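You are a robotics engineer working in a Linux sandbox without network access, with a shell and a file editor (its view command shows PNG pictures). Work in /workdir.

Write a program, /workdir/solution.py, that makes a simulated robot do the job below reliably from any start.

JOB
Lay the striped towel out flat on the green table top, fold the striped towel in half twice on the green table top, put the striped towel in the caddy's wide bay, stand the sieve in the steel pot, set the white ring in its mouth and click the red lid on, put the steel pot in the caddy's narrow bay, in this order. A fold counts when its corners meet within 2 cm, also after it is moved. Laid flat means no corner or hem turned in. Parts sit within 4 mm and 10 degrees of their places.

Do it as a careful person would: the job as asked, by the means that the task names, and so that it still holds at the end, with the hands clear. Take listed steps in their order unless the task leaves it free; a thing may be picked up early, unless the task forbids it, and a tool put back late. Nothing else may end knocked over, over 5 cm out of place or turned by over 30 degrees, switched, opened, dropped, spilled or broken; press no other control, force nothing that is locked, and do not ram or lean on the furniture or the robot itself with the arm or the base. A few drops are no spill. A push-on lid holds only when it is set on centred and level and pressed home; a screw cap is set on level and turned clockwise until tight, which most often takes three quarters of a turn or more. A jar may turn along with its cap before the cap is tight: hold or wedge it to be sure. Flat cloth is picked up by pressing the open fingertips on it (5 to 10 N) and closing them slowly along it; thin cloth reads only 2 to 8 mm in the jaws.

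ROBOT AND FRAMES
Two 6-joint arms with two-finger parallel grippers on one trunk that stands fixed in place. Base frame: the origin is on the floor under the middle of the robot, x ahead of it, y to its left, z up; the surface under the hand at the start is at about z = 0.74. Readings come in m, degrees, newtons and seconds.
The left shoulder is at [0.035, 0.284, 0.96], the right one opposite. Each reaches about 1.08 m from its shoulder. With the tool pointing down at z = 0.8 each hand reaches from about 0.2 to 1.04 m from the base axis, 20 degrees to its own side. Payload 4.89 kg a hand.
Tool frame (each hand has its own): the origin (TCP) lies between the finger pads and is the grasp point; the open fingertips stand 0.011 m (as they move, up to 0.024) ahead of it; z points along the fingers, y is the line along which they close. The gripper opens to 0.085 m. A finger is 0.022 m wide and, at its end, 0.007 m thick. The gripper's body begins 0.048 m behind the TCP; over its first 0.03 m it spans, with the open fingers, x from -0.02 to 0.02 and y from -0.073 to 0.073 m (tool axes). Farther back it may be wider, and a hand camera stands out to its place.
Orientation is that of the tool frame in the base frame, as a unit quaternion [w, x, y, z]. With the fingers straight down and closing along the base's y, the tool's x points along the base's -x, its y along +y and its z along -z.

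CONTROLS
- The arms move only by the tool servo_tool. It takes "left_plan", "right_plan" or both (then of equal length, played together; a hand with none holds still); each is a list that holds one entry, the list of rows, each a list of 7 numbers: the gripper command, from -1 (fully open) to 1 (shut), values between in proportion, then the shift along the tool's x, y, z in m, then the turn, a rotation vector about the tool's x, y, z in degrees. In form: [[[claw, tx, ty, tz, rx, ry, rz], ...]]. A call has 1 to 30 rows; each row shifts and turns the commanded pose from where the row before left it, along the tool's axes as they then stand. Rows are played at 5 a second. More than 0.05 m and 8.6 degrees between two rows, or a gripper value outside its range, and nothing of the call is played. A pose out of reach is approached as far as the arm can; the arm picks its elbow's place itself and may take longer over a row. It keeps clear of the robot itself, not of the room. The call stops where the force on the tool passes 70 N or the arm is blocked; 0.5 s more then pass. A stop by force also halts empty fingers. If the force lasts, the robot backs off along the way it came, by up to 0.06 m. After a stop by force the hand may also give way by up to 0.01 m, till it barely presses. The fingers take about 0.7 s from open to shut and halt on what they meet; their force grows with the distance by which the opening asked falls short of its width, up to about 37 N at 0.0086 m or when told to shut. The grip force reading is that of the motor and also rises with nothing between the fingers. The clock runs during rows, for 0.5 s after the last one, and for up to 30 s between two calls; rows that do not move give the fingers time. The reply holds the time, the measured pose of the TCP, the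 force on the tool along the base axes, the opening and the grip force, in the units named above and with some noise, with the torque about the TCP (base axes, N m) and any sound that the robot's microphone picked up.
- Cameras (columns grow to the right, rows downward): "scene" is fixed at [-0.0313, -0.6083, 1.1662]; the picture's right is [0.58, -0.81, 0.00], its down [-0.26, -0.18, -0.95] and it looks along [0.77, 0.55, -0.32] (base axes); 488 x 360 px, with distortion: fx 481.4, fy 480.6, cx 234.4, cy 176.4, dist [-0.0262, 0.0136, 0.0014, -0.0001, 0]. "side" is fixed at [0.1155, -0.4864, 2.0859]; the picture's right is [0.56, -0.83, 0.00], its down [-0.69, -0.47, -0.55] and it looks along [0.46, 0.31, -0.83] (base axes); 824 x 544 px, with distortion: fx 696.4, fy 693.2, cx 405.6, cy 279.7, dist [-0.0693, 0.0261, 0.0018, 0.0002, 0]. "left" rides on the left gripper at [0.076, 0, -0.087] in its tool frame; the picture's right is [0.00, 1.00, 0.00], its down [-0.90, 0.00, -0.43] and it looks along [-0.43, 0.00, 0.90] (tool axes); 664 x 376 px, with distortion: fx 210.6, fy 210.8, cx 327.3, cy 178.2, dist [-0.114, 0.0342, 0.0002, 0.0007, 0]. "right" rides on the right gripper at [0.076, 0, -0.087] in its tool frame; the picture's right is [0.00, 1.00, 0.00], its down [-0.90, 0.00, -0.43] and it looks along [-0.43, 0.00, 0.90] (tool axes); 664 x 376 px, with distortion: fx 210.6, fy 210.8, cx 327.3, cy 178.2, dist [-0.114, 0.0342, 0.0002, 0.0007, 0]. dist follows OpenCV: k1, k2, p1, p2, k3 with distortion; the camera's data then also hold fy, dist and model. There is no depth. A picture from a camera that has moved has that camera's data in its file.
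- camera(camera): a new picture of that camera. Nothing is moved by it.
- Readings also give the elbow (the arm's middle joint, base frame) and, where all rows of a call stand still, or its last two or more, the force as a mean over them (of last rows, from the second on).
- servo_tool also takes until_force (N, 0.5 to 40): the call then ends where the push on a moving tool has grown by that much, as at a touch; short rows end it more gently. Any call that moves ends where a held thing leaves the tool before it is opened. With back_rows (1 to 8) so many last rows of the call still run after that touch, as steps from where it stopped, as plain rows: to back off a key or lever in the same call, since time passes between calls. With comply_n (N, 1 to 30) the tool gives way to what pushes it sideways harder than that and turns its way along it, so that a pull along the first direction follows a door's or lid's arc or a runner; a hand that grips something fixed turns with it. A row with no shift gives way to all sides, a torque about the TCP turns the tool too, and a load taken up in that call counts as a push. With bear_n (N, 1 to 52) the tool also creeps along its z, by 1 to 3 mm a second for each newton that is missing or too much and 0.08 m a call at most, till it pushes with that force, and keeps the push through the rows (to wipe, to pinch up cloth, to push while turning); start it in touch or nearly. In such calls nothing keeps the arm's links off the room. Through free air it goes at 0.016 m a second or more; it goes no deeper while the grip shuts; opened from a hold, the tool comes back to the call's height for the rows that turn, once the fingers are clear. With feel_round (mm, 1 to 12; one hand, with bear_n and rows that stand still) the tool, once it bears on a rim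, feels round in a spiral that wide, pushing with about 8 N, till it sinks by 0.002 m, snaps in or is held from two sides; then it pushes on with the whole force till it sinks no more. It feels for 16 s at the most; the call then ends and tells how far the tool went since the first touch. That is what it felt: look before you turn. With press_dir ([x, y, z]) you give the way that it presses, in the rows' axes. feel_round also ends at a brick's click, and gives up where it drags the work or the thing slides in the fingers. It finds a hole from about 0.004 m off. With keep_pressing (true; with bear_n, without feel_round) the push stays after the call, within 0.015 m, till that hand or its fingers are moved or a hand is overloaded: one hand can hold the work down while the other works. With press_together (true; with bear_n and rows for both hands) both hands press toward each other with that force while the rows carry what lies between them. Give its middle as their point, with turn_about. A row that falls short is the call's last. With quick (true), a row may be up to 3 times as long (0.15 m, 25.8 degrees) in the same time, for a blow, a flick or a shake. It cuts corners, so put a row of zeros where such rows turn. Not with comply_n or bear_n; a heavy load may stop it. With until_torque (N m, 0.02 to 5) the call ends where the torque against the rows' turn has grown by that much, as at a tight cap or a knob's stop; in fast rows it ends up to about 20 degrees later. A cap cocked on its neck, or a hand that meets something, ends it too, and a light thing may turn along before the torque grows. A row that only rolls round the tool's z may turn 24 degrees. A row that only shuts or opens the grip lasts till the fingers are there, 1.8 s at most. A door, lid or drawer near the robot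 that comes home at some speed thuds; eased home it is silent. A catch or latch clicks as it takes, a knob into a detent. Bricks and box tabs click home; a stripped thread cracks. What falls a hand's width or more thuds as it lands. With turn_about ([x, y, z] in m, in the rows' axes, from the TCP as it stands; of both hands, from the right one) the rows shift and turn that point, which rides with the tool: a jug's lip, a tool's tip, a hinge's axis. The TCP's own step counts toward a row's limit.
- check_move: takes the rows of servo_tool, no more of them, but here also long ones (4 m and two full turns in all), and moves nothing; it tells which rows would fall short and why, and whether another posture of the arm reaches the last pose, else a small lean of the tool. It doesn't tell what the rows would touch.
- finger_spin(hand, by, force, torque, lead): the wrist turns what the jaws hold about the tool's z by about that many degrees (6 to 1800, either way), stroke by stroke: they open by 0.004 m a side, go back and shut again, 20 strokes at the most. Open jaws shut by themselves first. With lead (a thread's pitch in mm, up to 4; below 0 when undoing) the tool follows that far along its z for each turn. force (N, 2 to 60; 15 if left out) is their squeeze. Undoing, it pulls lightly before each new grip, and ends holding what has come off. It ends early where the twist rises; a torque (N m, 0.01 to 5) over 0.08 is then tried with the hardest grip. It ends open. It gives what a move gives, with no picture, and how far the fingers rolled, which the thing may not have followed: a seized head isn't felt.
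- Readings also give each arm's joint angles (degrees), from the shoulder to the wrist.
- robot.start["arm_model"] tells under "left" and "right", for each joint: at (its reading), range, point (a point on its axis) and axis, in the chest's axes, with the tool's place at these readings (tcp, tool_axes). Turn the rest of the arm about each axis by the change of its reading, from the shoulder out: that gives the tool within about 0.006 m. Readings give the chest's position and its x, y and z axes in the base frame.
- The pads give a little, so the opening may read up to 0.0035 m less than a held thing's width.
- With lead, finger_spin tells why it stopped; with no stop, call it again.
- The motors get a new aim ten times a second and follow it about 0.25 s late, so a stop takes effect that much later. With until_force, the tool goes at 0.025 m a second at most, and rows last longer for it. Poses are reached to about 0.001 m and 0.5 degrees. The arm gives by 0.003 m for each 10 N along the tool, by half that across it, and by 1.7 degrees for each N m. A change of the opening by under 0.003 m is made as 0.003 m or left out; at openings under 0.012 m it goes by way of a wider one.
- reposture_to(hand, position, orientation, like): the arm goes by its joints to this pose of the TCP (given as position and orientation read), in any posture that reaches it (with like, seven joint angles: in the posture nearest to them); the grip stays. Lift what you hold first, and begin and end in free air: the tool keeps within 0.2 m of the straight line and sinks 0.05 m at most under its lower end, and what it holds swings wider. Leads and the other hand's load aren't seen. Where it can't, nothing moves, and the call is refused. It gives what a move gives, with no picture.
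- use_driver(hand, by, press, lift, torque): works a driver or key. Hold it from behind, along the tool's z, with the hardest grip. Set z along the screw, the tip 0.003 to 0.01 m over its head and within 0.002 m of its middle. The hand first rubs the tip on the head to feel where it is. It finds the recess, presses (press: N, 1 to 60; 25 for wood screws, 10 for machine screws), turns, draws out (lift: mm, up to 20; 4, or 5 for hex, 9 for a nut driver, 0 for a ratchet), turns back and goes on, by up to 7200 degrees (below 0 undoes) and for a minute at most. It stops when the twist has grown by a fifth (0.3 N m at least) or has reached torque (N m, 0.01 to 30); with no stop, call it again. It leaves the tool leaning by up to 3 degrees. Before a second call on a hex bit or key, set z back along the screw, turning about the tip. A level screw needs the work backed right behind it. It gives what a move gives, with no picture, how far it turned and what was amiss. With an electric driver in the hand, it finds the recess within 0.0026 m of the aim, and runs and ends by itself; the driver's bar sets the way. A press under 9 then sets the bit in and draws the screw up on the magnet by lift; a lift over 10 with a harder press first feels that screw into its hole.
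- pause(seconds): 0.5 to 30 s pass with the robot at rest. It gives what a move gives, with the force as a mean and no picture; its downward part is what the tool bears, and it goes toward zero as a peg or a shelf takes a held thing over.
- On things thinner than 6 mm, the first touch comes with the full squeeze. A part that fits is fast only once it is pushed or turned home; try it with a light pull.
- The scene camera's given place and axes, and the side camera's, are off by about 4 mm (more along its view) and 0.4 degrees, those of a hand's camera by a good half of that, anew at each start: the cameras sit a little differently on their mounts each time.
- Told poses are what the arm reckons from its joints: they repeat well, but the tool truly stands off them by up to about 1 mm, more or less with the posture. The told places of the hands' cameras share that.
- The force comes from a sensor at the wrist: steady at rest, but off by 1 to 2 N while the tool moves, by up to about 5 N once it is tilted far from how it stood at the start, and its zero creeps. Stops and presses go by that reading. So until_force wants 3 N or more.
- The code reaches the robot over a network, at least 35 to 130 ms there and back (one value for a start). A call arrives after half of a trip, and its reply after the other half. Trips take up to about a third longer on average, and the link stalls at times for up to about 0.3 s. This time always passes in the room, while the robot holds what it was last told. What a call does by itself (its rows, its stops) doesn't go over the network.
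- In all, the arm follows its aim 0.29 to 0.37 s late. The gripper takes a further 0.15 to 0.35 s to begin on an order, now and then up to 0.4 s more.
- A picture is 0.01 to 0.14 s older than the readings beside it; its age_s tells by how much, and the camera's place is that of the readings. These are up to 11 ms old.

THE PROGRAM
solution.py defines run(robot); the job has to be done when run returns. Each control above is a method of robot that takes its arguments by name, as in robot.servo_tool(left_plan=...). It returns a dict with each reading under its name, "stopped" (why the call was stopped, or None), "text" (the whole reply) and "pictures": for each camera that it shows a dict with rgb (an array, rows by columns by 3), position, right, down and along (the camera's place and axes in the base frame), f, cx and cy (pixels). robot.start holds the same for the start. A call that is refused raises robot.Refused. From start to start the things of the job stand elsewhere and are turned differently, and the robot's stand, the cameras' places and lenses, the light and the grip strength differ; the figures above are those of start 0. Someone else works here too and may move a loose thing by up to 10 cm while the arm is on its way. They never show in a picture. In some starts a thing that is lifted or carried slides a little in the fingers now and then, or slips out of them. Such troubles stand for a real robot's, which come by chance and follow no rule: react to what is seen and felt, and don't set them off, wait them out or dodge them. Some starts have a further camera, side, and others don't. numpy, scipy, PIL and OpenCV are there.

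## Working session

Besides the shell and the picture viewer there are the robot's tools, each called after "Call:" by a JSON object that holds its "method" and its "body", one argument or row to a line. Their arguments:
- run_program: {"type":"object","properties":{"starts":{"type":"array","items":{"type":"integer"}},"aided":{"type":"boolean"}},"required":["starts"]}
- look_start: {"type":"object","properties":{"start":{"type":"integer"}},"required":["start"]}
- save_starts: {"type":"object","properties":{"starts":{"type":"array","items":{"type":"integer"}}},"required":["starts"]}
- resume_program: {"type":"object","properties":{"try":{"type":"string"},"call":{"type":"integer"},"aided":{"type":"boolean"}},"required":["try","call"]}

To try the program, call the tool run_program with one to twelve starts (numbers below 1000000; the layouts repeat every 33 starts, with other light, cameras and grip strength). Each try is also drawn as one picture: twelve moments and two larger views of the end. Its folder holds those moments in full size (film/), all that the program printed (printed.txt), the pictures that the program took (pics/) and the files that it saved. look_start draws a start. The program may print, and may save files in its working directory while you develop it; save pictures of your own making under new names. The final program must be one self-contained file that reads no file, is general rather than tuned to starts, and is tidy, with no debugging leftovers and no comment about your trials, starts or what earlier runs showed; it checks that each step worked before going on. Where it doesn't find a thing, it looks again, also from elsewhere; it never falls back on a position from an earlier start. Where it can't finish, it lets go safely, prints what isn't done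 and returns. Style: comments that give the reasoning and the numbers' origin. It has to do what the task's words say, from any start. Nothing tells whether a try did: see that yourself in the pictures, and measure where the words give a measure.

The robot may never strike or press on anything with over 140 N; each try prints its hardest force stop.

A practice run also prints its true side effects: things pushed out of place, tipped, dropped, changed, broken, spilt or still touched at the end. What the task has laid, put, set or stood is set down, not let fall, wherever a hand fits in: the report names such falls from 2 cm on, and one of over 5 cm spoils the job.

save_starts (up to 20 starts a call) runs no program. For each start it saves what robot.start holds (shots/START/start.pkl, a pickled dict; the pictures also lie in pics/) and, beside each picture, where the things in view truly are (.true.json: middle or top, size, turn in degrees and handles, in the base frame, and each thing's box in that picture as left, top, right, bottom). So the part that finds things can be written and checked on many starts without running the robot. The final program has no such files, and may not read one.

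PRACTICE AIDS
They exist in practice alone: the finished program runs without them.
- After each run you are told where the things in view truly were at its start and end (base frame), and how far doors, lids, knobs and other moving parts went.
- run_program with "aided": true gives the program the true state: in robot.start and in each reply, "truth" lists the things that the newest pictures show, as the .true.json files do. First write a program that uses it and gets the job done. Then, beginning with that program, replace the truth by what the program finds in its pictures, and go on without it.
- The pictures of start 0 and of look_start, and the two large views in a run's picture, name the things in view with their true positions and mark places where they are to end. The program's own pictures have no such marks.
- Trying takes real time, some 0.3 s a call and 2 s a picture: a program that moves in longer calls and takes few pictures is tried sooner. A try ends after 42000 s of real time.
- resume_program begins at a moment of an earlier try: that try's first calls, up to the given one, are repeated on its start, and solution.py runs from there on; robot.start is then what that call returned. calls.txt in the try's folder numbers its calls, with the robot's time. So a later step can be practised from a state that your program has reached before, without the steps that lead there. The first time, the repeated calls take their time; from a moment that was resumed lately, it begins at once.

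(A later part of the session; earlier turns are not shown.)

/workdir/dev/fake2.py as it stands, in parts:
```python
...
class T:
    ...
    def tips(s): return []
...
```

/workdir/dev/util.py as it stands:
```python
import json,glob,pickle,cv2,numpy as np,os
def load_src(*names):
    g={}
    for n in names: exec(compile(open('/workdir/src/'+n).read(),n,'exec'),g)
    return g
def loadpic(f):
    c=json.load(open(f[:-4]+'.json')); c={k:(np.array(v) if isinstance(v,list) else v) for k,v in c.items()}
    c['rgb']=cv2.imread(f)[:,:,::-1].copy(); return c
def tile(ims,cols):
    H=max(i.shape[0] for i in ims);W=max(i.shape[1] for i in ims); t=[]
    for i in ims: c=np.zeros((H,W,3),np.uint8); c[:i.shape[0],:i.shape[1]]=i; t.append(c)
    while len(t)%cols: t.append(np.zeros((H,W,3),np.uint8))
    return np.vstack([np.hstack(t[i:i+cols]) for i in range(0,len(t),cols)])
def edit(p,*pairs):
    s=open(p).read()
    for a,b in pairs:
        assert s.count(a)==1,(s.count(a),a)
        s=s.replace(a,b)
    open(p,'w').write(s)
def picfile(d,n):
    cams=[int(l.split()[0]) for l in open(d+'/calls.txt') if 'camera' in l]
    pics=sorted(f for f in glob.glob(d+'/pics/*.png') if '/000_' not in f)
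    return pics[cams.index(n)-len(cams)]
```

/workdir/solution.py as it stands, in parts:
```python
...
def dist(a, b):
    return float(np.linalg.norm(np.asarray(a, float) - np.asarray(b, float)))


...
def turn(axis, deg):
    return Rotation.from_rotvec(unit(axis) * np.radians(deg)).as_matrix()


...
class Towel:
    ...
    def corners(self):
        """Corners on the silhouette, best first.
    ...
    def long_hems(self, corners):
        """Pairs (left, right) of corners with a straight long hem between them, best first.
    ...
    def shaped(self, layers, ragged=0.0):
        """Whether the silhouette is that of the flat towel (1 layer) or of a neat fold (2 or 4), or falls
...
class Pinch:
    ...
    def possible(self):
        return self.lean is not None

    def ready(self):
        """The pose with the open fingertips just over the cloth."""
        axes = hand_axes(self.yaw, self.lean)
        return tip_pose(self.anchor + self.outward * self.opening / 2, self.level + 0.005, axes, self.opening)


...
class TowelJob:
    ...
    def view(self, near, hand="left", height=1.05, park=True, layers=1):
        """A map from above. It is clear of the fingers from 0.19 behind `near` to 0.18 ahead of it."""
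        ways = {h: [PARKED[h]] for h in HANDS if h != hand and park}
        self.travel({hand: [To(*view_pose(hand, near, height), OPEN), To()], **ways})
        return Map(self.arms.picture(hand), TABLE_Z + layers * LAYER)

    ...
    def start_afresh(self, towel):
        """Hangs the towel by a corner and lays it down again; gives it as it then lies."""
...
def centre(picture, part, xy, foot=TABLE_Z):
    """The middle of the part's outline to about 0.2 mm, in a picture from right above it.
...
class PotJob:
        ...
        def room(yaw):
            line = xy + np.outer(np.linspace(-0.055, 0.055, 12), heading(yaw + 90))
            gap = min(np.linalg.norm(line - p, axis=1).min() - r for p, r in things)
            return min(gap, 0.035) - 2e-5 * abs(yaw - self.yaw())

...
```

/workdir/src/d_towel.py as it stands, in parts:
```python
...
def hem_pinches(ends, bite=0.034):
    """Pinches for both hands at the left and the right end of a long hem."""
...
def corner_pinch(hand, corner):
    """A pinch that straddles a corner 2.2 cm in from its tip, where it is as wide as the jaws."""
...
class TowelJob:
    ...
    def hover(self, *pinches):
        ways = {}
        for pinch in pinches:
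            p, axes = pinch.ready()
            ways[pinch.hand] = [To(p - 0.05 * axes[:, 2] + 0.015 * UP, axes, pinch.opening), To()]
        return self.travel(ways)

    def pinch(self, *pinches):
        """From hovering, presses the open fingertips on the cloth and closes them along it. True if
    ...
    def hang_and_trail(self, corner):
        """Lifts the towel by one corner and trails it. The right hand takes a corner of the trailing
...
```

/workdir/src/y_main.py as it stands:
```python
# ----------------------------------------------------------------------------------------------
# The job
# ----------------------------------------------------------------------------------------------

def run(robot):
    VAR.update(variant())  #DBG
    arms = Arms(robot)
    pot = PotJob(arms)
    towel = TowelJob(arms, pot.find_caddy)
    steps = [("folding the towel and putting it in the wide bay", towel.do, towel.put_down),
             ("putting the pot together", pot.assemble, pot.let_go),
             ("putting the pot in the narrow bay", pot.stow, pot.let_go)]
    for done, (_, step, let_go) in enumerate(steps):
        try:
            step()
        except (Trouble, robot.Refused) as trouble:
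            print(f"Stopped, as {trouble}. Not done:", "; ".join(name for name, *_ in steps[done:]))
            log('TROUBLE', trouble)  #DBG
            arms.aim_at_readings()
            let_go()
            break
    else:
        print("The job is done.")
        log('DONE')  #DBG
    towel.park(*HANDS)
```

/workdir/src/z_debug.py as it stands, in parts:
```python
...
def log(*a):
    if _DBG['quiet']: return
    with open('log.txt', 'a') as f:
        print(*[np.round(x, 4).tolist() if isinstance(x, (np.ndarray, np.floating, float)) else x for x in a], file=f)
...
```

View /tmp/a.png

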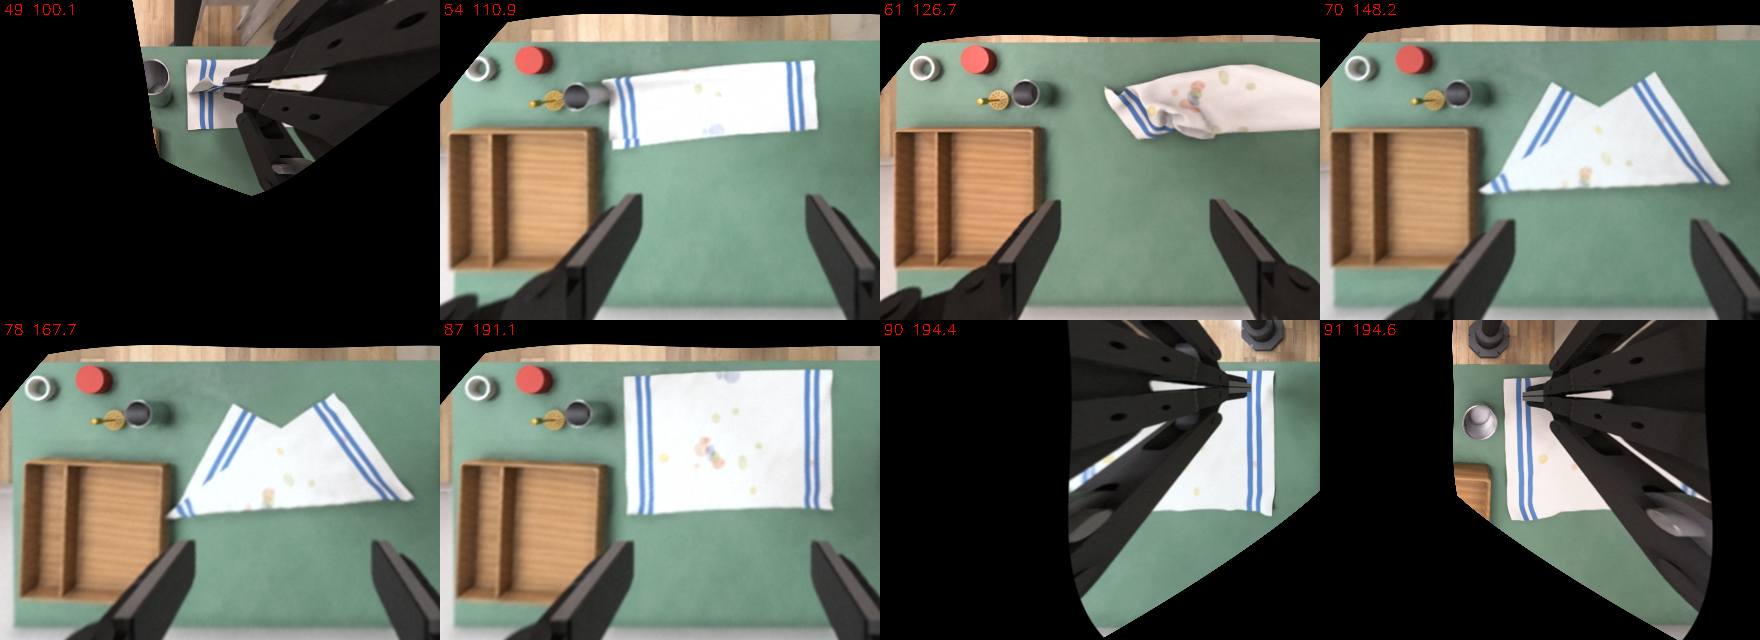

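```bash
cd /workdir && sed -n 1,36p solution.py; sed -n 66,148p solution.py; grep -n "CADDY" solution.py | head; sed -n 1540,1588p solution.py; cat > /tmp/p379.py <<'E'
import sys; sys.path.insert(0,'/workdir/dev')
from util import *
g={}; exec(open('/workdir/solution.py').read(),g)
d='runs/054_start379'
for c in (70,78):
    p=loadpic(picfile(d,c)); t=g['Towel'](g['Map'](p,0.742))
    for e in t.long_hems(t.corners()):
        ps=g['hem_pinches'](e)
        print(c,[(k.xy.round(3),round(float(k.score),2)) for k in e],[q.possible() for q in ps])
        for q in ps:
            if q.possible():
                pp,ax=q.ready(); print('   ',q.hand,'yaw',round(q.yaw),'lean',q.lean,'p',pp.round(3),'z',ax[:,2].round(2),'y',ax[:,1].round(2),'cam',(pp+ax@[0.076,0,-0.087]).round(3))
E
python3 /tmp/p379.py
```

```text
"""Folds the striped towel twice and lays it in the caddy's wide bay, then puts sieve, ring and lid on
the steel pot and stands that in the narrow bay.

The towel is hung by a corner, laid out from a long hem with both hands, and folded by hems that are
drawn a little over the table's edge, where they can be taken by their faces without a crease. The
round parts are measured from right above and seated by feel. Only the hand cameras are used. Every
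step is checked by a look or a touch, and done over if it hasn't worked.
"""

import cv2
import numpy as np
from scipy.spatial.transform import Rotation

# ----------------------------------------------------------------------------------------------
# Geometry. Lengths are in m, angles in degrees, all in the base frame.
# ----------------------------------------------------------------------------------------------

HANDS = ("left", "right")
TABLE_Z = 0.74                     # given with the task; every contact with the top is made by force
UP = np.array([0.0, 0.0, 1.0])
DOWN = np.diag([-1.0, 1.0, -1.0])  # fingers down, closing along y, camera on the robot's side
OPEN = 0.085
EYE = np.array([0.076, 0.0, -0.087])    # a hand's camera in its tool frame

# From the arm model: where each arm's first axis meets shoulder height, the sideways offset of the
# wrist, the two wrist links (the second with the hand), the upper arm and the forearm.
ARM_BASE = {"left": np.array([0.06, 0.42, 0.96]), "right": np.array([0.06, -0.42, 0.96])}
WRIST_OFFSET, WRIST_LINK, HAND_LENGTH = 0.127, 0.1, 0.242
UPPER_ARM, FOREARM = 0.425, 0.392
ARM_SPAN = 0.805                   # keeps the elbow some 20 degrees short of straight


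class Trouble(Exception):
    """A step can't be finished; the text says what is amiss."""



def turn(axis, deg):
    return Rotation.from_rotvec(unit(axis) * np.radians(deg)).as_matrix()


def hand_axes(yaw=0.0, lean=0.0, toward=None):
    """Fingers down, turned by yaw, then leant so that they point to the bearing `toward`.

    Without `toward` the lean is about the closing line, which keeps both fingertips level.
    """
    h = heading(yaw if toward is None else toward)
    return turn([h[1], -h[0], 0], lean) @ turn(UP, yaw) @ DOWN


def tip_length(opening):
    """How far the fingertips stand ahead of the TCP: a 57 mm link, fitted to 0.011 and 0.024."""
    s = opening / 2 / 0.057 - 0.11
    return 0.024 - 0.057 * (1 - np.sqrt(1 - s * s))


def radial(hand, p):
    return bearing(np.asarray(p)[:2] - ARM_BASE[hand][:2])


def arm_heading(hand, p):
    """The bearing of upper arm and forearm; the wrist stands off their plane, toward the other arm."""
    swing = np.degrees(np.arcsin(min(1.0, WRIST_OFFSET / dist(p[:2], ARM_BASE[hand][:2]))))
    return radial(hand, p) + (swing if hand == "left" else -swing)


def arm_plane(hand, p, axes):
    """For a pose of the TCP: the way from shoulder to wrist, and the wrist's link, as (ahead, up)."""
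    wrist = np.asarray(p) - HAND_LENGTH * axes[:, 2]
    along = heading(arm_heading(hand, wrist))
    link = unit(np.cross(axes[:, 2], at(across(along), 0)))
    return [np.array([v[:2] @ along, v[2]]) for v in (wrist - ARM_BASE[hand] - WRIST_LINK * link, link)]


def reaches(hand, p, axes, spare=0.0):
    """Whether upper arm and forearm span the way to the wrist for this pose of the TCP."""
    return dist(arm_plane(hand, p, axes)[0], 0) < ARM_SPAN + spare


def wrist_pitch(hand, p, axes):
    """The angle of the wrist's first joint for this pose of the TCP; the joint ends at 273 degrees."""
    way, link = arm_plane(hand, p, axes)
    span = dist(way, 0)
    inner = np.arccos(min(1, (FOREARM ** 2 + span ** 2 - UPPER_ARM ** 2) / (2 * FOREARM * span)))
    return 90 - bearing(way) + np.degrees(inner) + bearing(link)


def within_reach(hand, p, axes, spare=0.0):
    """The axes, leant away from the shoulder by as little as it takes to get to p."""
    pivot = at(-across(heading(radial(hand, p))), 0)
    for lean in range(90):
        if reaches(hand, p, turn(pivot, lean) @ axes, spare):
            return turn(pivot, lean) @ axes
    return axes


def carry_pose(hand, p, yaw=0.0):
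    """The most upright pose at p."""
    return np.array(p, float), within_reach(hand, p, hand_axes(yaw))


def view_pose(hand, xy, height):
    """The most upright pose that points at xy on the table from as far off as `height` is."""
    pivot = at(-across(heading(radial(hand, xy))), 0)
    for lean in range(60):
        axes = turn(pivot, lean) @ DOWN
        p = at(xy, TABLE_Z) - (height - TABLE_Z) * axes[:, 2]
        if reaches(hand, p, axes):
            break
    return p, axes


def tilt_and_yaw(hand, p, axes):
    """An orientation as its tilt from straight down (a rotation vector) and its yaw. The last joint
    turns 175 degrees to each side of the arm's own heading, so the yaw is counted from there."""
    tilt = unit(np.cross(-UP, axes[:, 2])) * np.arccos(np.clip(-axes[2, 2], -1, 1))
    upright = Rotation.from_rotvec(-tilt).as_matrix() @ axes
    ahead = arm_heading(hand, p)
    return tilt, ahead + wrap(bearing(upright[:, 1]) - 90 - ahead)
1373:            return To(*hem_pose("right", end + ahead * along, CADDY_FLOOR + height, lean, along, hold.side), rows=rows)
1402:        towel = Towel(Map(caddy.picture, TABLE_Z + CADDY_FLOOR + 4 * LAYER))
1452:CADDY_SIZE, CADDY_RIM, CADDY_FLOOR = 0.26, 0.032, 0.005
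1545:        view = Map(picture, TABLE_Z + CADDY_RIM, (0.5, 1.26, -0.6, RIGHT_HANDS_SIDE + 0.1))
1550:            squares.append((np.abs(np.array(size) * view.cell - CADDY_SIZE).max(), middle, angle))
1574:        corners = [self.centre + CADDY_SIZE / 2 ** 0.5 * heading(bearing(self.narrow_side) + a)
1856:        foot = TABLE_Z + CADDY_FLOOR + SEAT[LID]
1862:            xy, clear = caddy.narrow_bay - hand_axes(0)[:2, :2] @ self.bias, floor + CADDY_RIM + 0.01
class Caddy:
    """The caddy in a picture from above it: a brown square on the table, with a divider off its middle."""

    def __init__(self, picture):
        self.picture = picture
        view = Map(picture, TABLE_Z + CADDY_RIM, (0.5, 1.26, -0.6, RIGHT_HANDS_SIDE + 0.1))
        wood = view.seen & (view.warm > 0.45) & (np.abs(view.green - 0.1) < 0.5) & view.top()
        squares = []
        for blob in blobs(grow(shrink(wood, 1), 1), 0.01 / view.cell ** 2):
            middle, size, angle = cv2.minAreaRect(outline(blob).astype(np.float32))
            squares.append((np.abs(np.array(size) * view.cell - CADDY_SIZE).max(), middle, angle))
        miss, middle, angle = min(squares, default=(1, None, None))
        self.found = bool(squares)
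        self.whole = miss < 0.012
        if not self.found:
            return
        self.centre = view.place(middle)
        offsets, along = np.meshgrid(DIVIDER + np.linspace(-0.014, 0.014, 15), np.linspace(-0.1, 0.1, 50))

        def ridge(side):
            """How strongly a light line with dark flanks runs across the caddy on that side."""
            xy = self.centre + offsets[..., None] * side + along[..., None] * across(side)
            return np.ptp(np.median(view.sample(view.light, xy), 0)) * (view.sample(wood, xy).mean() > 0.5)

        self.narrow_side = max((heading(angle + a) for a in range(0, 360, 90)), key=ridge)
        self.narrow_bay = self.centre + NARROW_BAY * self.narrow_side
        self.wide_bay = self.centre + WIDE_BAY * self.narrow_side

    def holds(self, places):
        """Whether all these places are within the wide bay's walls."""
        offsets = (places - self.wide_bay) @ np.array([across(self.narrow_side), self.narrow_side]).T
        return bool((np.abs(offsets) < np.array(WIDE_BAY_SIZE) / 2 + 0.004).all())

    def rim(self):
        corners = [self.centre + CADDY_SIZE / 2 ** 0.5 * heading(bearing(self.narrow_side) + a)
                   for a in range(45, 406, 90)]
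        return np.concatenate([np.linspace(a, b, 27) for a, b in zip(corners, corners[1:])])


# ----------------------------------------------------------------------------------------------
# Putting the pot together, with the right hand
# ----------------------------------------------------------------------------------------------

EYE_HEIGHT = 0.18       # of the camera over what it measures; the held sieve then clears the pot by 3 cm

# Where each part's foot is once it is in place, over the pot's own foot: the sieve on the pot's floor,
# the ring with its skirt in the mouth, the lid over the ring.
SEAT = {SIEVE: 0.004, RING: 0.05, LID: 0.047}

70 [(array([0.664, 0.229]), 1.0), (array([ 0.898, -0.124]), 0.75)] [True, True]
    left yaw -57 lean 0 p [0.686 0.222 0.767] z [ 0.  0. -1.] y [0.83 0.55 0.  ] cam [0.644 0.285 0.854]
    right yaw 123 lean -8 p [ 0.898 -0.099  0.769] z [ 0.08 -0.12 -0.99] y [-0.83 -0.55 -0.  ] cam [ 0.933 -0.151  0.865]
70 [(array([0.886, 0.38 ]), 0.0), (array([0.684, 0.022]), 1.0)] [True, True]
    left yaw 61 lean 0 p [0.887 0.353 0.767] z [ 0.  0. -1.] y [-0.87  0.49  0.  ] cam [0.85  0.287 0.854]
    right yaw 61 lean 0 p [0.705 0.031 0.767] z [ 0.  0. -1.] y [-0.87  0.49  0.  ] cam [ 0.668 -0.035  0.854]
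70 [(array([0.664, 0.229]), 1.0), (array([ 0.898, -0.124]), 0.75)] [True, True]
    left yaw -57 lean 0 p [0.686 0.222 0.767] z [ 0.  0. -1.] y [0.83 0.55 0.  ] cam [0.644 0.285 0.854]
    right yaw 123 lean -8 p [ 0.898 -0.099  0.769] z [ 0.08 -0.12 -0.99] y [-0.83 -0.55 -0.  ] cam [ 0.933 -0.151  0.865]
78 [(array([0.666, 0.227]), 0.81), (array([ 0.916, -0.108]), 0.0)] [True, True]
    left yaw -53 lean 0 p [0.688 0.221 0.767] z [ 0.  0. -1.] y [0.8 0.6 0. ] cam [0.643 0.282 0.854]
    right yaw 127 lean -32 p [ 0.906 -0.072  0.77 ] z [ 0.32 -0.42 -0.85] y [-0.8 -0.6  0. ] cam [ 0.917 -0.086  0.884]
78 [(array([0.876, 0.388]), 0.0), (array([0.687, 0.025]), 1.0)] [True, True]
    left yaw 63 lean 0 p [0.878 0.361 0.767] z [ 0.  0. -1.] y [-0.89  0.46  0.  ] cam [0.843 0.294 0.854]
    right yaw 63 lean 0 p [0.708 0.034 0.767] z [ 0.  0. -1.] y [-0.89  0.46  0.  ] cam [ 0.673 -0.033  0.854]
```

```bash
cd /workdir && ls runs/054_start379/film; ls shots | head -40 | tr '\n' ' '; python3 - <<'E'
import json,glob
for s in (16,379%33):
    for f in glob.glob(f'/workdir/shots/{s}/pics/*scene.true.json')[:1]:
        print(s,open(f).read()[:2500])
E
```

```text
00_0s.png
01_31s.png
02_57s.png
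03_73s.png
04_95s.png
05_124s.png
06_161s.png
07_202s.png
08_255s.png
09_301s.png
10_378s.png
11_459s.png
0 1 10 11 12 13 14 15 16 17 18 19 2 20 21 22 23 24 25 26 27 28 29 3 30 31 32 33 34 35 4 5 6 66 67 68 7 8 9 99 16 {"time_s": 0.0, "things": [{"name": "striped towel", "centre": [0.852, 0.172, 0.762], "corners": [[0.741, 0.129, 0.749], [1.004, 0.212, 0.745], [0.977, 0.252, 0.741], [0.746, 0.211, 0.747]], "top_z": 0.809, "own_corners": [[0.741, 0.129, 0.749], [0.813, 0.181, 0.741], [0.977, 0.252, 0.741], [0.858, 0.241, 0.741]], "lies_open": 0.2, "box": [158, 145, 229, 190]}, {"name": "green table top", "top": [0.875, 0.15, 0.74], "size": [1.12, 0.52], "yaw": -90.0}, {"name": "caddy's wide bay", "top": [0.905, -0.213, 0.745], "size": [0.174, 0.248], "yaw": -90.0}, {"name": "steel pot", "centre": [0.709, -0.12, 0.768], "size": [0.048, 0.048, 0.056], "yaw": 140.0, "tilt": 0, "foot_top_z": [0.74, 0.796], "box": [236, 203, 260, 237]}, {"name": "brass sieve", "centre": [0.723, -0.205, 0.764], "size": [0.038, 0.038, 0.049], "yaw": 48.0, "tilt": 0, "foot_top_z": [0.74, 0.789], "box": [274, 220, 294, 248]}, {"name": "splash ring", "centre": [0.659, -0.348, 0.747], "size": [0.048, 0.048, 0.014], "yaw": 145.0, "tilt": 0, "foot_top_z": [0.74, 0.754], "box": [315, 272, 344, 294]}, {"name": "washer lid", "centre": [0.644, -0.24, 0.75], "size": [0.054, 0.054, 0.021], "yaw": -13.0, "tilt": 0, "foot_top_z": [0.74, 0.761], "box": [259, 249, 289, 275]}, {"name": "caddy's narrow bay", "top": [0.905, -0.34, 0.745], "size": [0.069, 0.248], "yaw": -90.0}]}
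16 {"time_s": 0.0, "things": [{"name": "striped towel", "centre": [0.852, 0.172, 0.762], "corners": [[0.741, 0.129, 0.749], [1.004, 0.212, 0.745], [0.977, 0.252, 0.741], [0.746, 0.211, 0.747]], "top_z": 0.809, "own_corners": [[0.741, 0.129, 0.749], [0.813, 0.181, 0.741], [0.977, 0.252, 0.741], [0.858, 0.241, 0.741]], "lies_open": 0.2, "box": [158, 145, 229, 190]}, {"name": "green table top", "top": [0.875, 0.15, 0.74], "size": [1.12, 0.52], "yaw": -90.0}, {"name": "caddy's wide bay", "top": [0.905, -0.213, 0.745], "size": [0.174, 0.248], "yaw": -90.0}, {"name": "steel pot", "centre": [0.709, -0.12, 0.768], "size": [0.048, 0.048, 0.056], "yaw": 140.0, "tilt": 0, "foot_top_z": [0.74, 0.796], "box": [236, 203, 260, 237]}, {"name": "brass sieve", "centre": [0.723, -0.205, 0.764], "size": [0.038, 0.038, 0.049], "yaw": 48.0, "tilt": 0, "foot_top_z": [0.74, 0.789], "box": [274, 220, 294, 248]}, {"name": "splash ring", "centre": [0.659, -0.348, 0.747], "size": [0.048, 0.048, 0.014], "yaw": 145.0, "tilt": 0, "foot_top_z": [0.74, 0.754], "box": [315, 272, 344, 294]}, {"name": "washer lid", "centre": [0.644, -0.24, 0.75], "size": [0.054, 0.054, 0.021], "yaw": -13.0, "tilt": 0, "foot_top_z": [0.74, 0.761], "box": [259, 249, 289, 275]}, {"name": "caddy's narrow bay", "top": [0.905, -0.34, 0.745], "size": [0.069, 0.248], "yaw": -90.0}]}
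```

```bash
cd /workdir && sed -n 314,396p solution.py; cat > dev/room.py <<'E'
"""room of the first-choice hem pinches in recorded runs"""
import sys; sys.path.insert(0,'/workdir/dev')
from util import *
from multiprocessing import Pool
g={}; exec(open('/workdir/dev/final_054.py').read(),g)
def one(d):
    out=[]
    calls=[l.split() for l in open(d+'/calls.txt')]
    T={int(c[0]):float(c[1]) for c in calls}
    cams=[int(c[0]) for c in calls if c[-1]=='camera']
    lane=None; last=None
    for c in cams:
        p=loadpic(picfile(d,c))
        if p['position'][2]<1.03: continue
        if p['position'][1]<-0.02 and lane is not None: continue
        t=g['Towel'](g['Map'](p,0.742))
        if not t.found or not t.whole: continue
        things=t.view.xy[sum(g['blobs'](t.obstacles,0.0004/t.view.cell**2),np.zeros_like(t.mask))]
        if lane is None:
            ys=things[(things[:,0]>0.64)&(things[:,0]<1.02),1]
            lane=(max(ys[ys<t.centre[1]],default=-9),min(ys[ys>t.centre[1]],default=9))
        if picfile(d,c).endswith('right.png') or t.shaped(1,0.015) or t.shaped(2) or t.shaped(4): continue
        row=[]
        for e in t.long_hems(t.corners()):
            ps=g['hem_pinches'](e)
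            if not all(q.possible() for q in ps): continue
            f=np.array([q.anchor+k*q.outward*q.opening for q in ps for k in (0,1)])
            row.append((round(1000*(f[:,1].min()-lane[0])),round(1000*(lane[1]-f[:,1].max())),round(1000*np.linalg.norm(things[:,None]-f,axis=-1).min()) if len(things) else 999))
        if row and c+4 in T: out.append((d[5:],c,row[:3],[round(T[c+k+1]-T[c+k],1) for k in range(4)]))
    return out
if __name__=='__main__':
    ds=sorted(sum((glob.glob(f'runs/{r}_start*') for r in sys.argv[1:]),[]))
    with Pool(4) as P: res=sum(P.map(one,ds),[])
    pickle.dump(res,open('/tmp/room.pkl','wb'))
    print(len(res))
    for r in sorted(res,key=lambda r:min(r[2][0]))[:45]: print(r)
E
nproc; time python3 dev/room.py 038 053 054 052 049
```

```text
    """A picture redrawn on the plane at height z; rows run along x, columns along y.

    Colours are judged by logarithms of channel ratios, taken relative to the table's own colour,
    which drops out brightness, shadows and the camera's colour cast.
    """

    def __init__(self, picture, z=TABLE_Z + 0.002, box=(0.5, 1.26, -0.56, 0.86), cell=0.002, jaws_open=True):
        self.origin, self.cell = np.array([box[0], box[2]]), cell
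        self.eye = np.asarray(picture["position"], float)
        xs, ys = np.arange(box[0], box[1], cell), np.arange(box[2], box[3], cell)
        self.xy = np.stack(np.meshgrid(xs, ys, indexing="ij"), -1)
        points = np.dstack([self.xy, np.full(self.xy.shape[:2], z)])
        uv = np.nan_to_num(project(picture, points), nan=-9).astype(np.float32)
        rgb = picture["rgb"]
        free = np.ones(rgb.shape[:2], np.uint8)
        mirror = np.array([rgb.shape[1] - 9, 0]) + OWN_FINGER * [-1, 1]
        for side in (OWN_FINGER, mirror) if jaws_open else ():
            cv2.fillPoly(free, [side.astype(np.int32)], 0)
        self.seen = shrink(cv2.remap(free, uv, None, cv2.INTER_NEAREST), 1)
        self.rgb = cv2.remap(rgb, uv, None, cv2.INTER_LINEAR)
        green, warm, light = self.tones(self.rgb)
        g, w, li = self.tones(rgb)
        top = (g > 0.1) & (w < 0.25) & (li > np.log(50)) & (free > 0)
        if top.sum() < 500:
            top = free > 0
        self.green = green / max(np.median(g[top]), 0.1)    # 1 on the table, 0 on grey and blue
        self.warm = warm - np.median(w[top])                # red over blue
        self.light = light - np.median(li[top])
        self.table = self.seen & (self.green > 0.5) & (np.abs(self.warm) < 0.27)
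        self.brass = (self.green > 0.55) & (self.warm > 0.27)
        self.red = (self.green < -1.2) & (self.warm > 0.7)

    @staticmethod
    def tones(rgb):
        r, g, b = np.moveaxis(np.log(cv2.GaussianBlur(rgb.astype(np.float32), (0, 0), 0.6) + 4), -1, 0)
        return g - (r + b) / 2, r - b, (r + g + b) / 3

    def px(self, metres):
        return metres / self.cell

    def place(self, pixels):
        return self.origin + np.asarray(pixels) * self.cell

    def sample(self, layer, xy):
        """The layer's values at places (any shape, last axis x and y)."""
        i = np.rint((np.asarray(xy) - self.origin) / self.cell).astype(int)
        return layer[np.clip(i[..., 0], 0, layer.shape[0] - 1), np.clip(i[..., 1], 0, layer.shape[1] - 1)]

    def cloth(self):
        """What is white or blue, or a stain on white; specks and lines under 4 mm are left out."""
        # Stains are as warm as wood or yellow cloth, but under 4 cm across.
        others = blobs(self.seen & (self.warm > 0.36), 0.0015 / self.cell ** 2)
        cloth = ((self.green < 0.5) | (self.light > 0.4) | (self.warm < -0.33)) & self.seen & (self.light > -0.75)
        if others:
            cloth &= ~grow(np.any(others, 0), self.px(0.002))
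        return grow(shrink(cloth, self.px(0.002)), self.px(0.002)) & cloth

    def front_edge(self, y):
        """The x of the table's front edge near y. The camera has to be over the table: from in front,
        the edge's face and the shelf below it would be taken for the top."""
        top = self.top() & self.table & (np.abs(self.xy[..., 1] - y) < 0.2)
        return float(np.percentile(self.xy[top.argmax(0), 0, 0][top.any(0)], 30)) - self.cell / 2

    def top(self):
        """The table top with all that stands on it: the hull of the large green patches."""
        patches = blobs(shrink(self.table, self.px(0.006)), 0.01 / self.cell ** 2)
        out = np.zeros(self.table.shape, np.uint8)
        if patches:
            points = np.argwhere(grow(np.any(patches, 0), self.px(0.006)))[:, ::-1]
            cv2.fillConvexPoly(out, cv2.convexHull(points.astype(np.int32)), 1)
        return out > 0


# ----------------------------------------------------------------------------------------------
# Seeing the towel
# ----------------------------------------------------------------------------------------------

# Measured on the flat towel: its size, and the band that holds the two blue stripes, as distances
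# from a short hem.
TOWEL_LONG, TOWEL_SHORT = 0.40, 0.27
STRIPES = (0.025, 0.053)


2
156
('054_start379', 70, [(14, 235, 14), (147, 105, 107), (14, 235, 14)], [1.1, 2.4, 2.2, 7.5])
('054_start379', 78, [(33, 235, 14), (151, 98, 100)], [3.6, 2.2, 3.2, 2.7])
('054_start385', 256, [(16, 224, 16), (160, 100, 101), (16, 224, 16)], [1.0, 2.7, 1.4, 4.0])
('038_start346', 38, [(22, 226, 22), (162, 94, 96), (22, 226, 22)], [1.0, 2.5, 1.3, 3.1])
('054_start384', 605, [(22, 221, 32), (158, 92, 93)], [1.0, 2.5, 1.3, 1.7])
('054_start384', 613, [(22, 221, 34), (158, 92, 92)], [2.5, 1.3, 4.4, 2.9])
('049_start217', 107, [(23, 212, 29), (63, 132, 63)], [1.0, 2.5, 1.3, 3.7])
('053_start367', 76, [(23, 195, 23)], [1.1, 2.2, 1.4, 3.2])
('049_start217', 124, [(26, 242, 26), (161, 115, 117)], [1.0, 2.8, 1.3, 3.2])
('049_start331', 48, [(26, 295, 26)], [3.0, 1.2, 3.1, 3.8])
('052_start358', 20, [(27, 235, 27), (160, 101, 101)], [1.1, 2.8, 1.4, 3.0])
('054_start379', 54, [(27, 176, 76), (43, 170, 45), (27, 176, 76)], [1.7, 1.4, 3.1, 6.7])
('054_start387', 22, [(27, 190, 37), (27, 190, 37), (65, 138, 65)], [2.3, 1.3, 4.2, 2.3])
('054_start388', 184, [(27, 221, 28), (149, 110, 112)], [1.1, 3.5, 2.2, 3.1])
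('052_start357', 174, [(30, 222, 28), (48, 162, 46)], [2.8, 1.3, 3.2, 2.6])
('053_start376', 33, [(28, 194, 34), (28, 194, 34)], [2.3, 1.3, 3.8, 2.4])
('049_start200', 22, [(30, 260, 32), (135, 130, 130), (129, 128, 128)], [3.0, 1.3, 3.0, 2.9])
('052_start361', 37, [(30, 228, 32), (156, 90, 90)], [1.0, 3.4, 2.2, 3.1])
('053_start375', 104, [(30, 225, 32), (157, 96, 97)], [1.0, 2.8, 1.5, 5.5])
('054_start386', 103, [(31, 225, 32), (157, 104, 103)], [0.9, 2.4, 1.3, 3.2])
('052_start357', 163, [(34, 309, 33), (78, 176, 76)], [2.3, 1.3, 3.2, 2.9])
('052_start359', 33, [(42, 172, 33), (42, 172, 33), (75, 141, 75)], [3.2, 0.0, 0.1, 2.0])
('038_start343', 20, [(35, 233, 35), (151, 105, 105)], [0.9, 2.6, 1.3, 3.7])
('054_start378', 222, [(37, 228, 37), (157, 104, 104)], [1.1, 2.6, 1.4, 3.1])
('054_start388', 91, [(37, 218, 37)], [1.0, 2.4, 1.3, 3.1])
('038_start347', 47, [(41, 223, 43), (166, 111, 110)], [1.1, 2.4, 1.4, 3.1])
('049_start217', 24, [(222, 51, 62)], [2.4, 1.3, 5.5, 2.5])
('038_start352', 31, [(56, 194, 56)], [2.4, 1.4, 3.9, 3.4])
('054_start378', 105, [(56, 158, 57), (41, 157, 88), (56, 158, 57)], [1.7, 1.4, 3.1, 7.7])
('053_start366', 79, [(60, 157, 60)], [1.0, 2.4, 1.3, 3.1])
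('038_start353', 29, [(80, 162, 61), (70, 141, 72)], [1.1, 2.2, 1.4, 4.1])
('052_start357', 57, [(61, 154, 69), (61, 154, 69)], [1.2, 2.4, 0.2, 0.2])
('054_start378', 121, [(61, 191, 61), (57, 198, 57)], [1.1, 2.4, 1.4, 3.6])
('054_start379', 20, [(65, 148, 79), (87, 145, 87)], [1.0, 2.3, 0.1, 0.2])
('054_start385', 209, [(65, 138, 65), (55, 159, 55), (79, 152, 79)], [1.0, 3.3, 1.4, 3.3])
('052_start363', 20, [(163, 68, 66), (45, 183, 65), (163, 68, 66)], [1.1, 2.0, 1.3, 3.1])
('049_start217', 82, [(67, 158, 113), (72, 146, 72)], [2.3, 1.3, 3.4, 2.3])
('049_start217', 88, [(67, 147, 67)], [2.5, 2.2, 2.9, 2.7])
('053_start370', 31, [(68, 147, 138), (68, 147, 138), (59, 154, 57)], [0.9, 2.0, 0.0, 0.1])
('038_start345', 29, [(69, 145, 120), (71, 149, 73), (69, 145, 120)], [1.0, 2.1, 0.1, 0.1])
('049_start200', 58, [(90, 121, 70), (90, 121, 70), (76, 133, 79)], [1.0, 2.2, 0.0, 0.1])
('053_start376', 22, [(74, 190, 72), (89, 150, 85)], [2.2, 1.3, 3.2, 3.4])
('053_start366', 42, [(73, 138, 73), (78, 147, 78)], [1.0, 1.8, 1.3, 3.1])
('053_start376', 241, [(73, 140, 114), (73, 140, 114)], [1.0, 3.2, 0.1, 0.1])
('052_start361', 47, [(74, 138, 107), (81, 128, 83), (74, 138, 107)], [1.0, 3.1, 0.1, 0.1])
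real	1m38.033s
user	2m47.867s
sys	0m13.528s
```

```bash
cd /workdir && cp src/d_towel.py dev/d_towel_054.py && grep -n "possible()" src/d_towel.py && sed -n '/def hang_and_trail/,/def lay(/p;/def start_afresh/,/def uncurl/p;/^class TowelJob/,/def travel/p;/def in_lane/,/def fetch/p' src/d_towel.py; ls runs | sed 's/.*start//' | sort -n | uniq | tail -5
```

```text
294:        second = next((p for p in pinches if p.possible()), None)
355:        if all(p.possible() for p in pinches) and self.hover(*pinches) and self.pinch(*pinches):
373:        if not pinch.possible():
389:                   if c.xy[0] > self.front + 0.02 and c.xy[1] > self.right and corner_pinch("left", c).possible()]
463:            hems = [e for e in towel.long_hems(towel.corners()) if all(p.possible() for p in hem_pinches(e))]
class TowelJob:
    def __init__(self, arms, find_caddy):
        self.arms, self.find_caddy = arms, find_caddy
        self.front = self.right = self.left = None      # the free part of the table
        self.middle = None                              # where the towel is laid out
        self.mount_errors = {}
        self.pinched = True         # whether the towel was last held by a pinch
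        self.further = 0.0          # how much further than usual a hem is drawn over the edge
        self.bite = None            # how deep the hem that was taken there lies in the jaws

    def travel(self, ways):
    def hang_and_trail(self, corner):
        """Lifts the towel by one corner and trails it. The right hand takes a corner of the trailing
        end, the one on the same long hem if it shows, and both lay the towel out."""
        arms = self.arms
        first = corner_pinch("left", corner)
        if not (self.hover(first) and self.pinch(first)):
            return
        yaw = facing("left", first.yaw, corner.inward, (0, -1))
        if not self.trail("left", yaw):
            return self.put_down()
        end = Towel(self.view((self.front + 0.17, self.right + 0.19), "right", 1.0, park=False))
        dbg_towel(end)  #DBG
        if not end.found:
            return self.put_down(trailing=True)
        held = arms.aim["left"][0][:2]
        tip = end.tip(end.rim[end.rim[:, 1].argmin()])
        corners = [c for c in end.corners() if c.score > 0.4 and c.xy[1] < tip.xy[1] + 0.14]
        on_hem = [c for c in corners if c.xy[1] > tip.xy[1] + 0.035 and unit(held - c.xy) @ c.long > 0.8]
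        choice = on_hem + [c for c in corners if c.xy[1] < tip.xy[1] + 0.035] + [tip]
        # The hands keep 22 cm apart, and both fingers have to come down on the table.
        pinches = [corner_pinch("right", c) for c in choice if c.xy[1] < held[1] - 0.22 and c.xy[0] > self.front + 0.01]
        second = next((p for p in pinches if p.possible()), None)
        log('trail', [(c.xy.round(3).tolist(), round(float(c.score), 2)) for c in choice], 'on_hem', len(on_hem), second and (second.yaw, second.lean))  #DBG
        if not (second and self.hover(second) and self.pinch(second) and self.holding("left")):
            return self.put_down(trailing=True)
        self.lay({"left": yaw, "right": second.yaw}, min(dist(arms.aim["left"][0], arms.aim["right"][0]) - 0.03, 0.42))

    def lay(self, yaws, span, bite=0.034, stretch=True):
    def in_lane(self, left, right):
        """Whether hands at these two places keep clear of the other things on the table."""
        return self.right + 0.015 < right[1] and left[1] < self.left - 0.015

    def fetch(self, towel):
    def start_afresh(self, towel):
        """Hangs the towel by a corner and lays it down again; gives it as it then lies."""
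        corners = [c for c in towel.corners() + towel.tips()
                   if c.xy[0] > self.front + 0.02 and c.xy[1] > self.right and corner_pinch("left", c).possible()]
        if corners:
            log('hang', corners[0].xy, corners[0].score)  #DBG
            self.hang_and_trail(corners[0])
        else:
            self.fetch(towel)
        return self.look(self.middle)

    def uncurl(self, corner):
385
386
387
388
389
```

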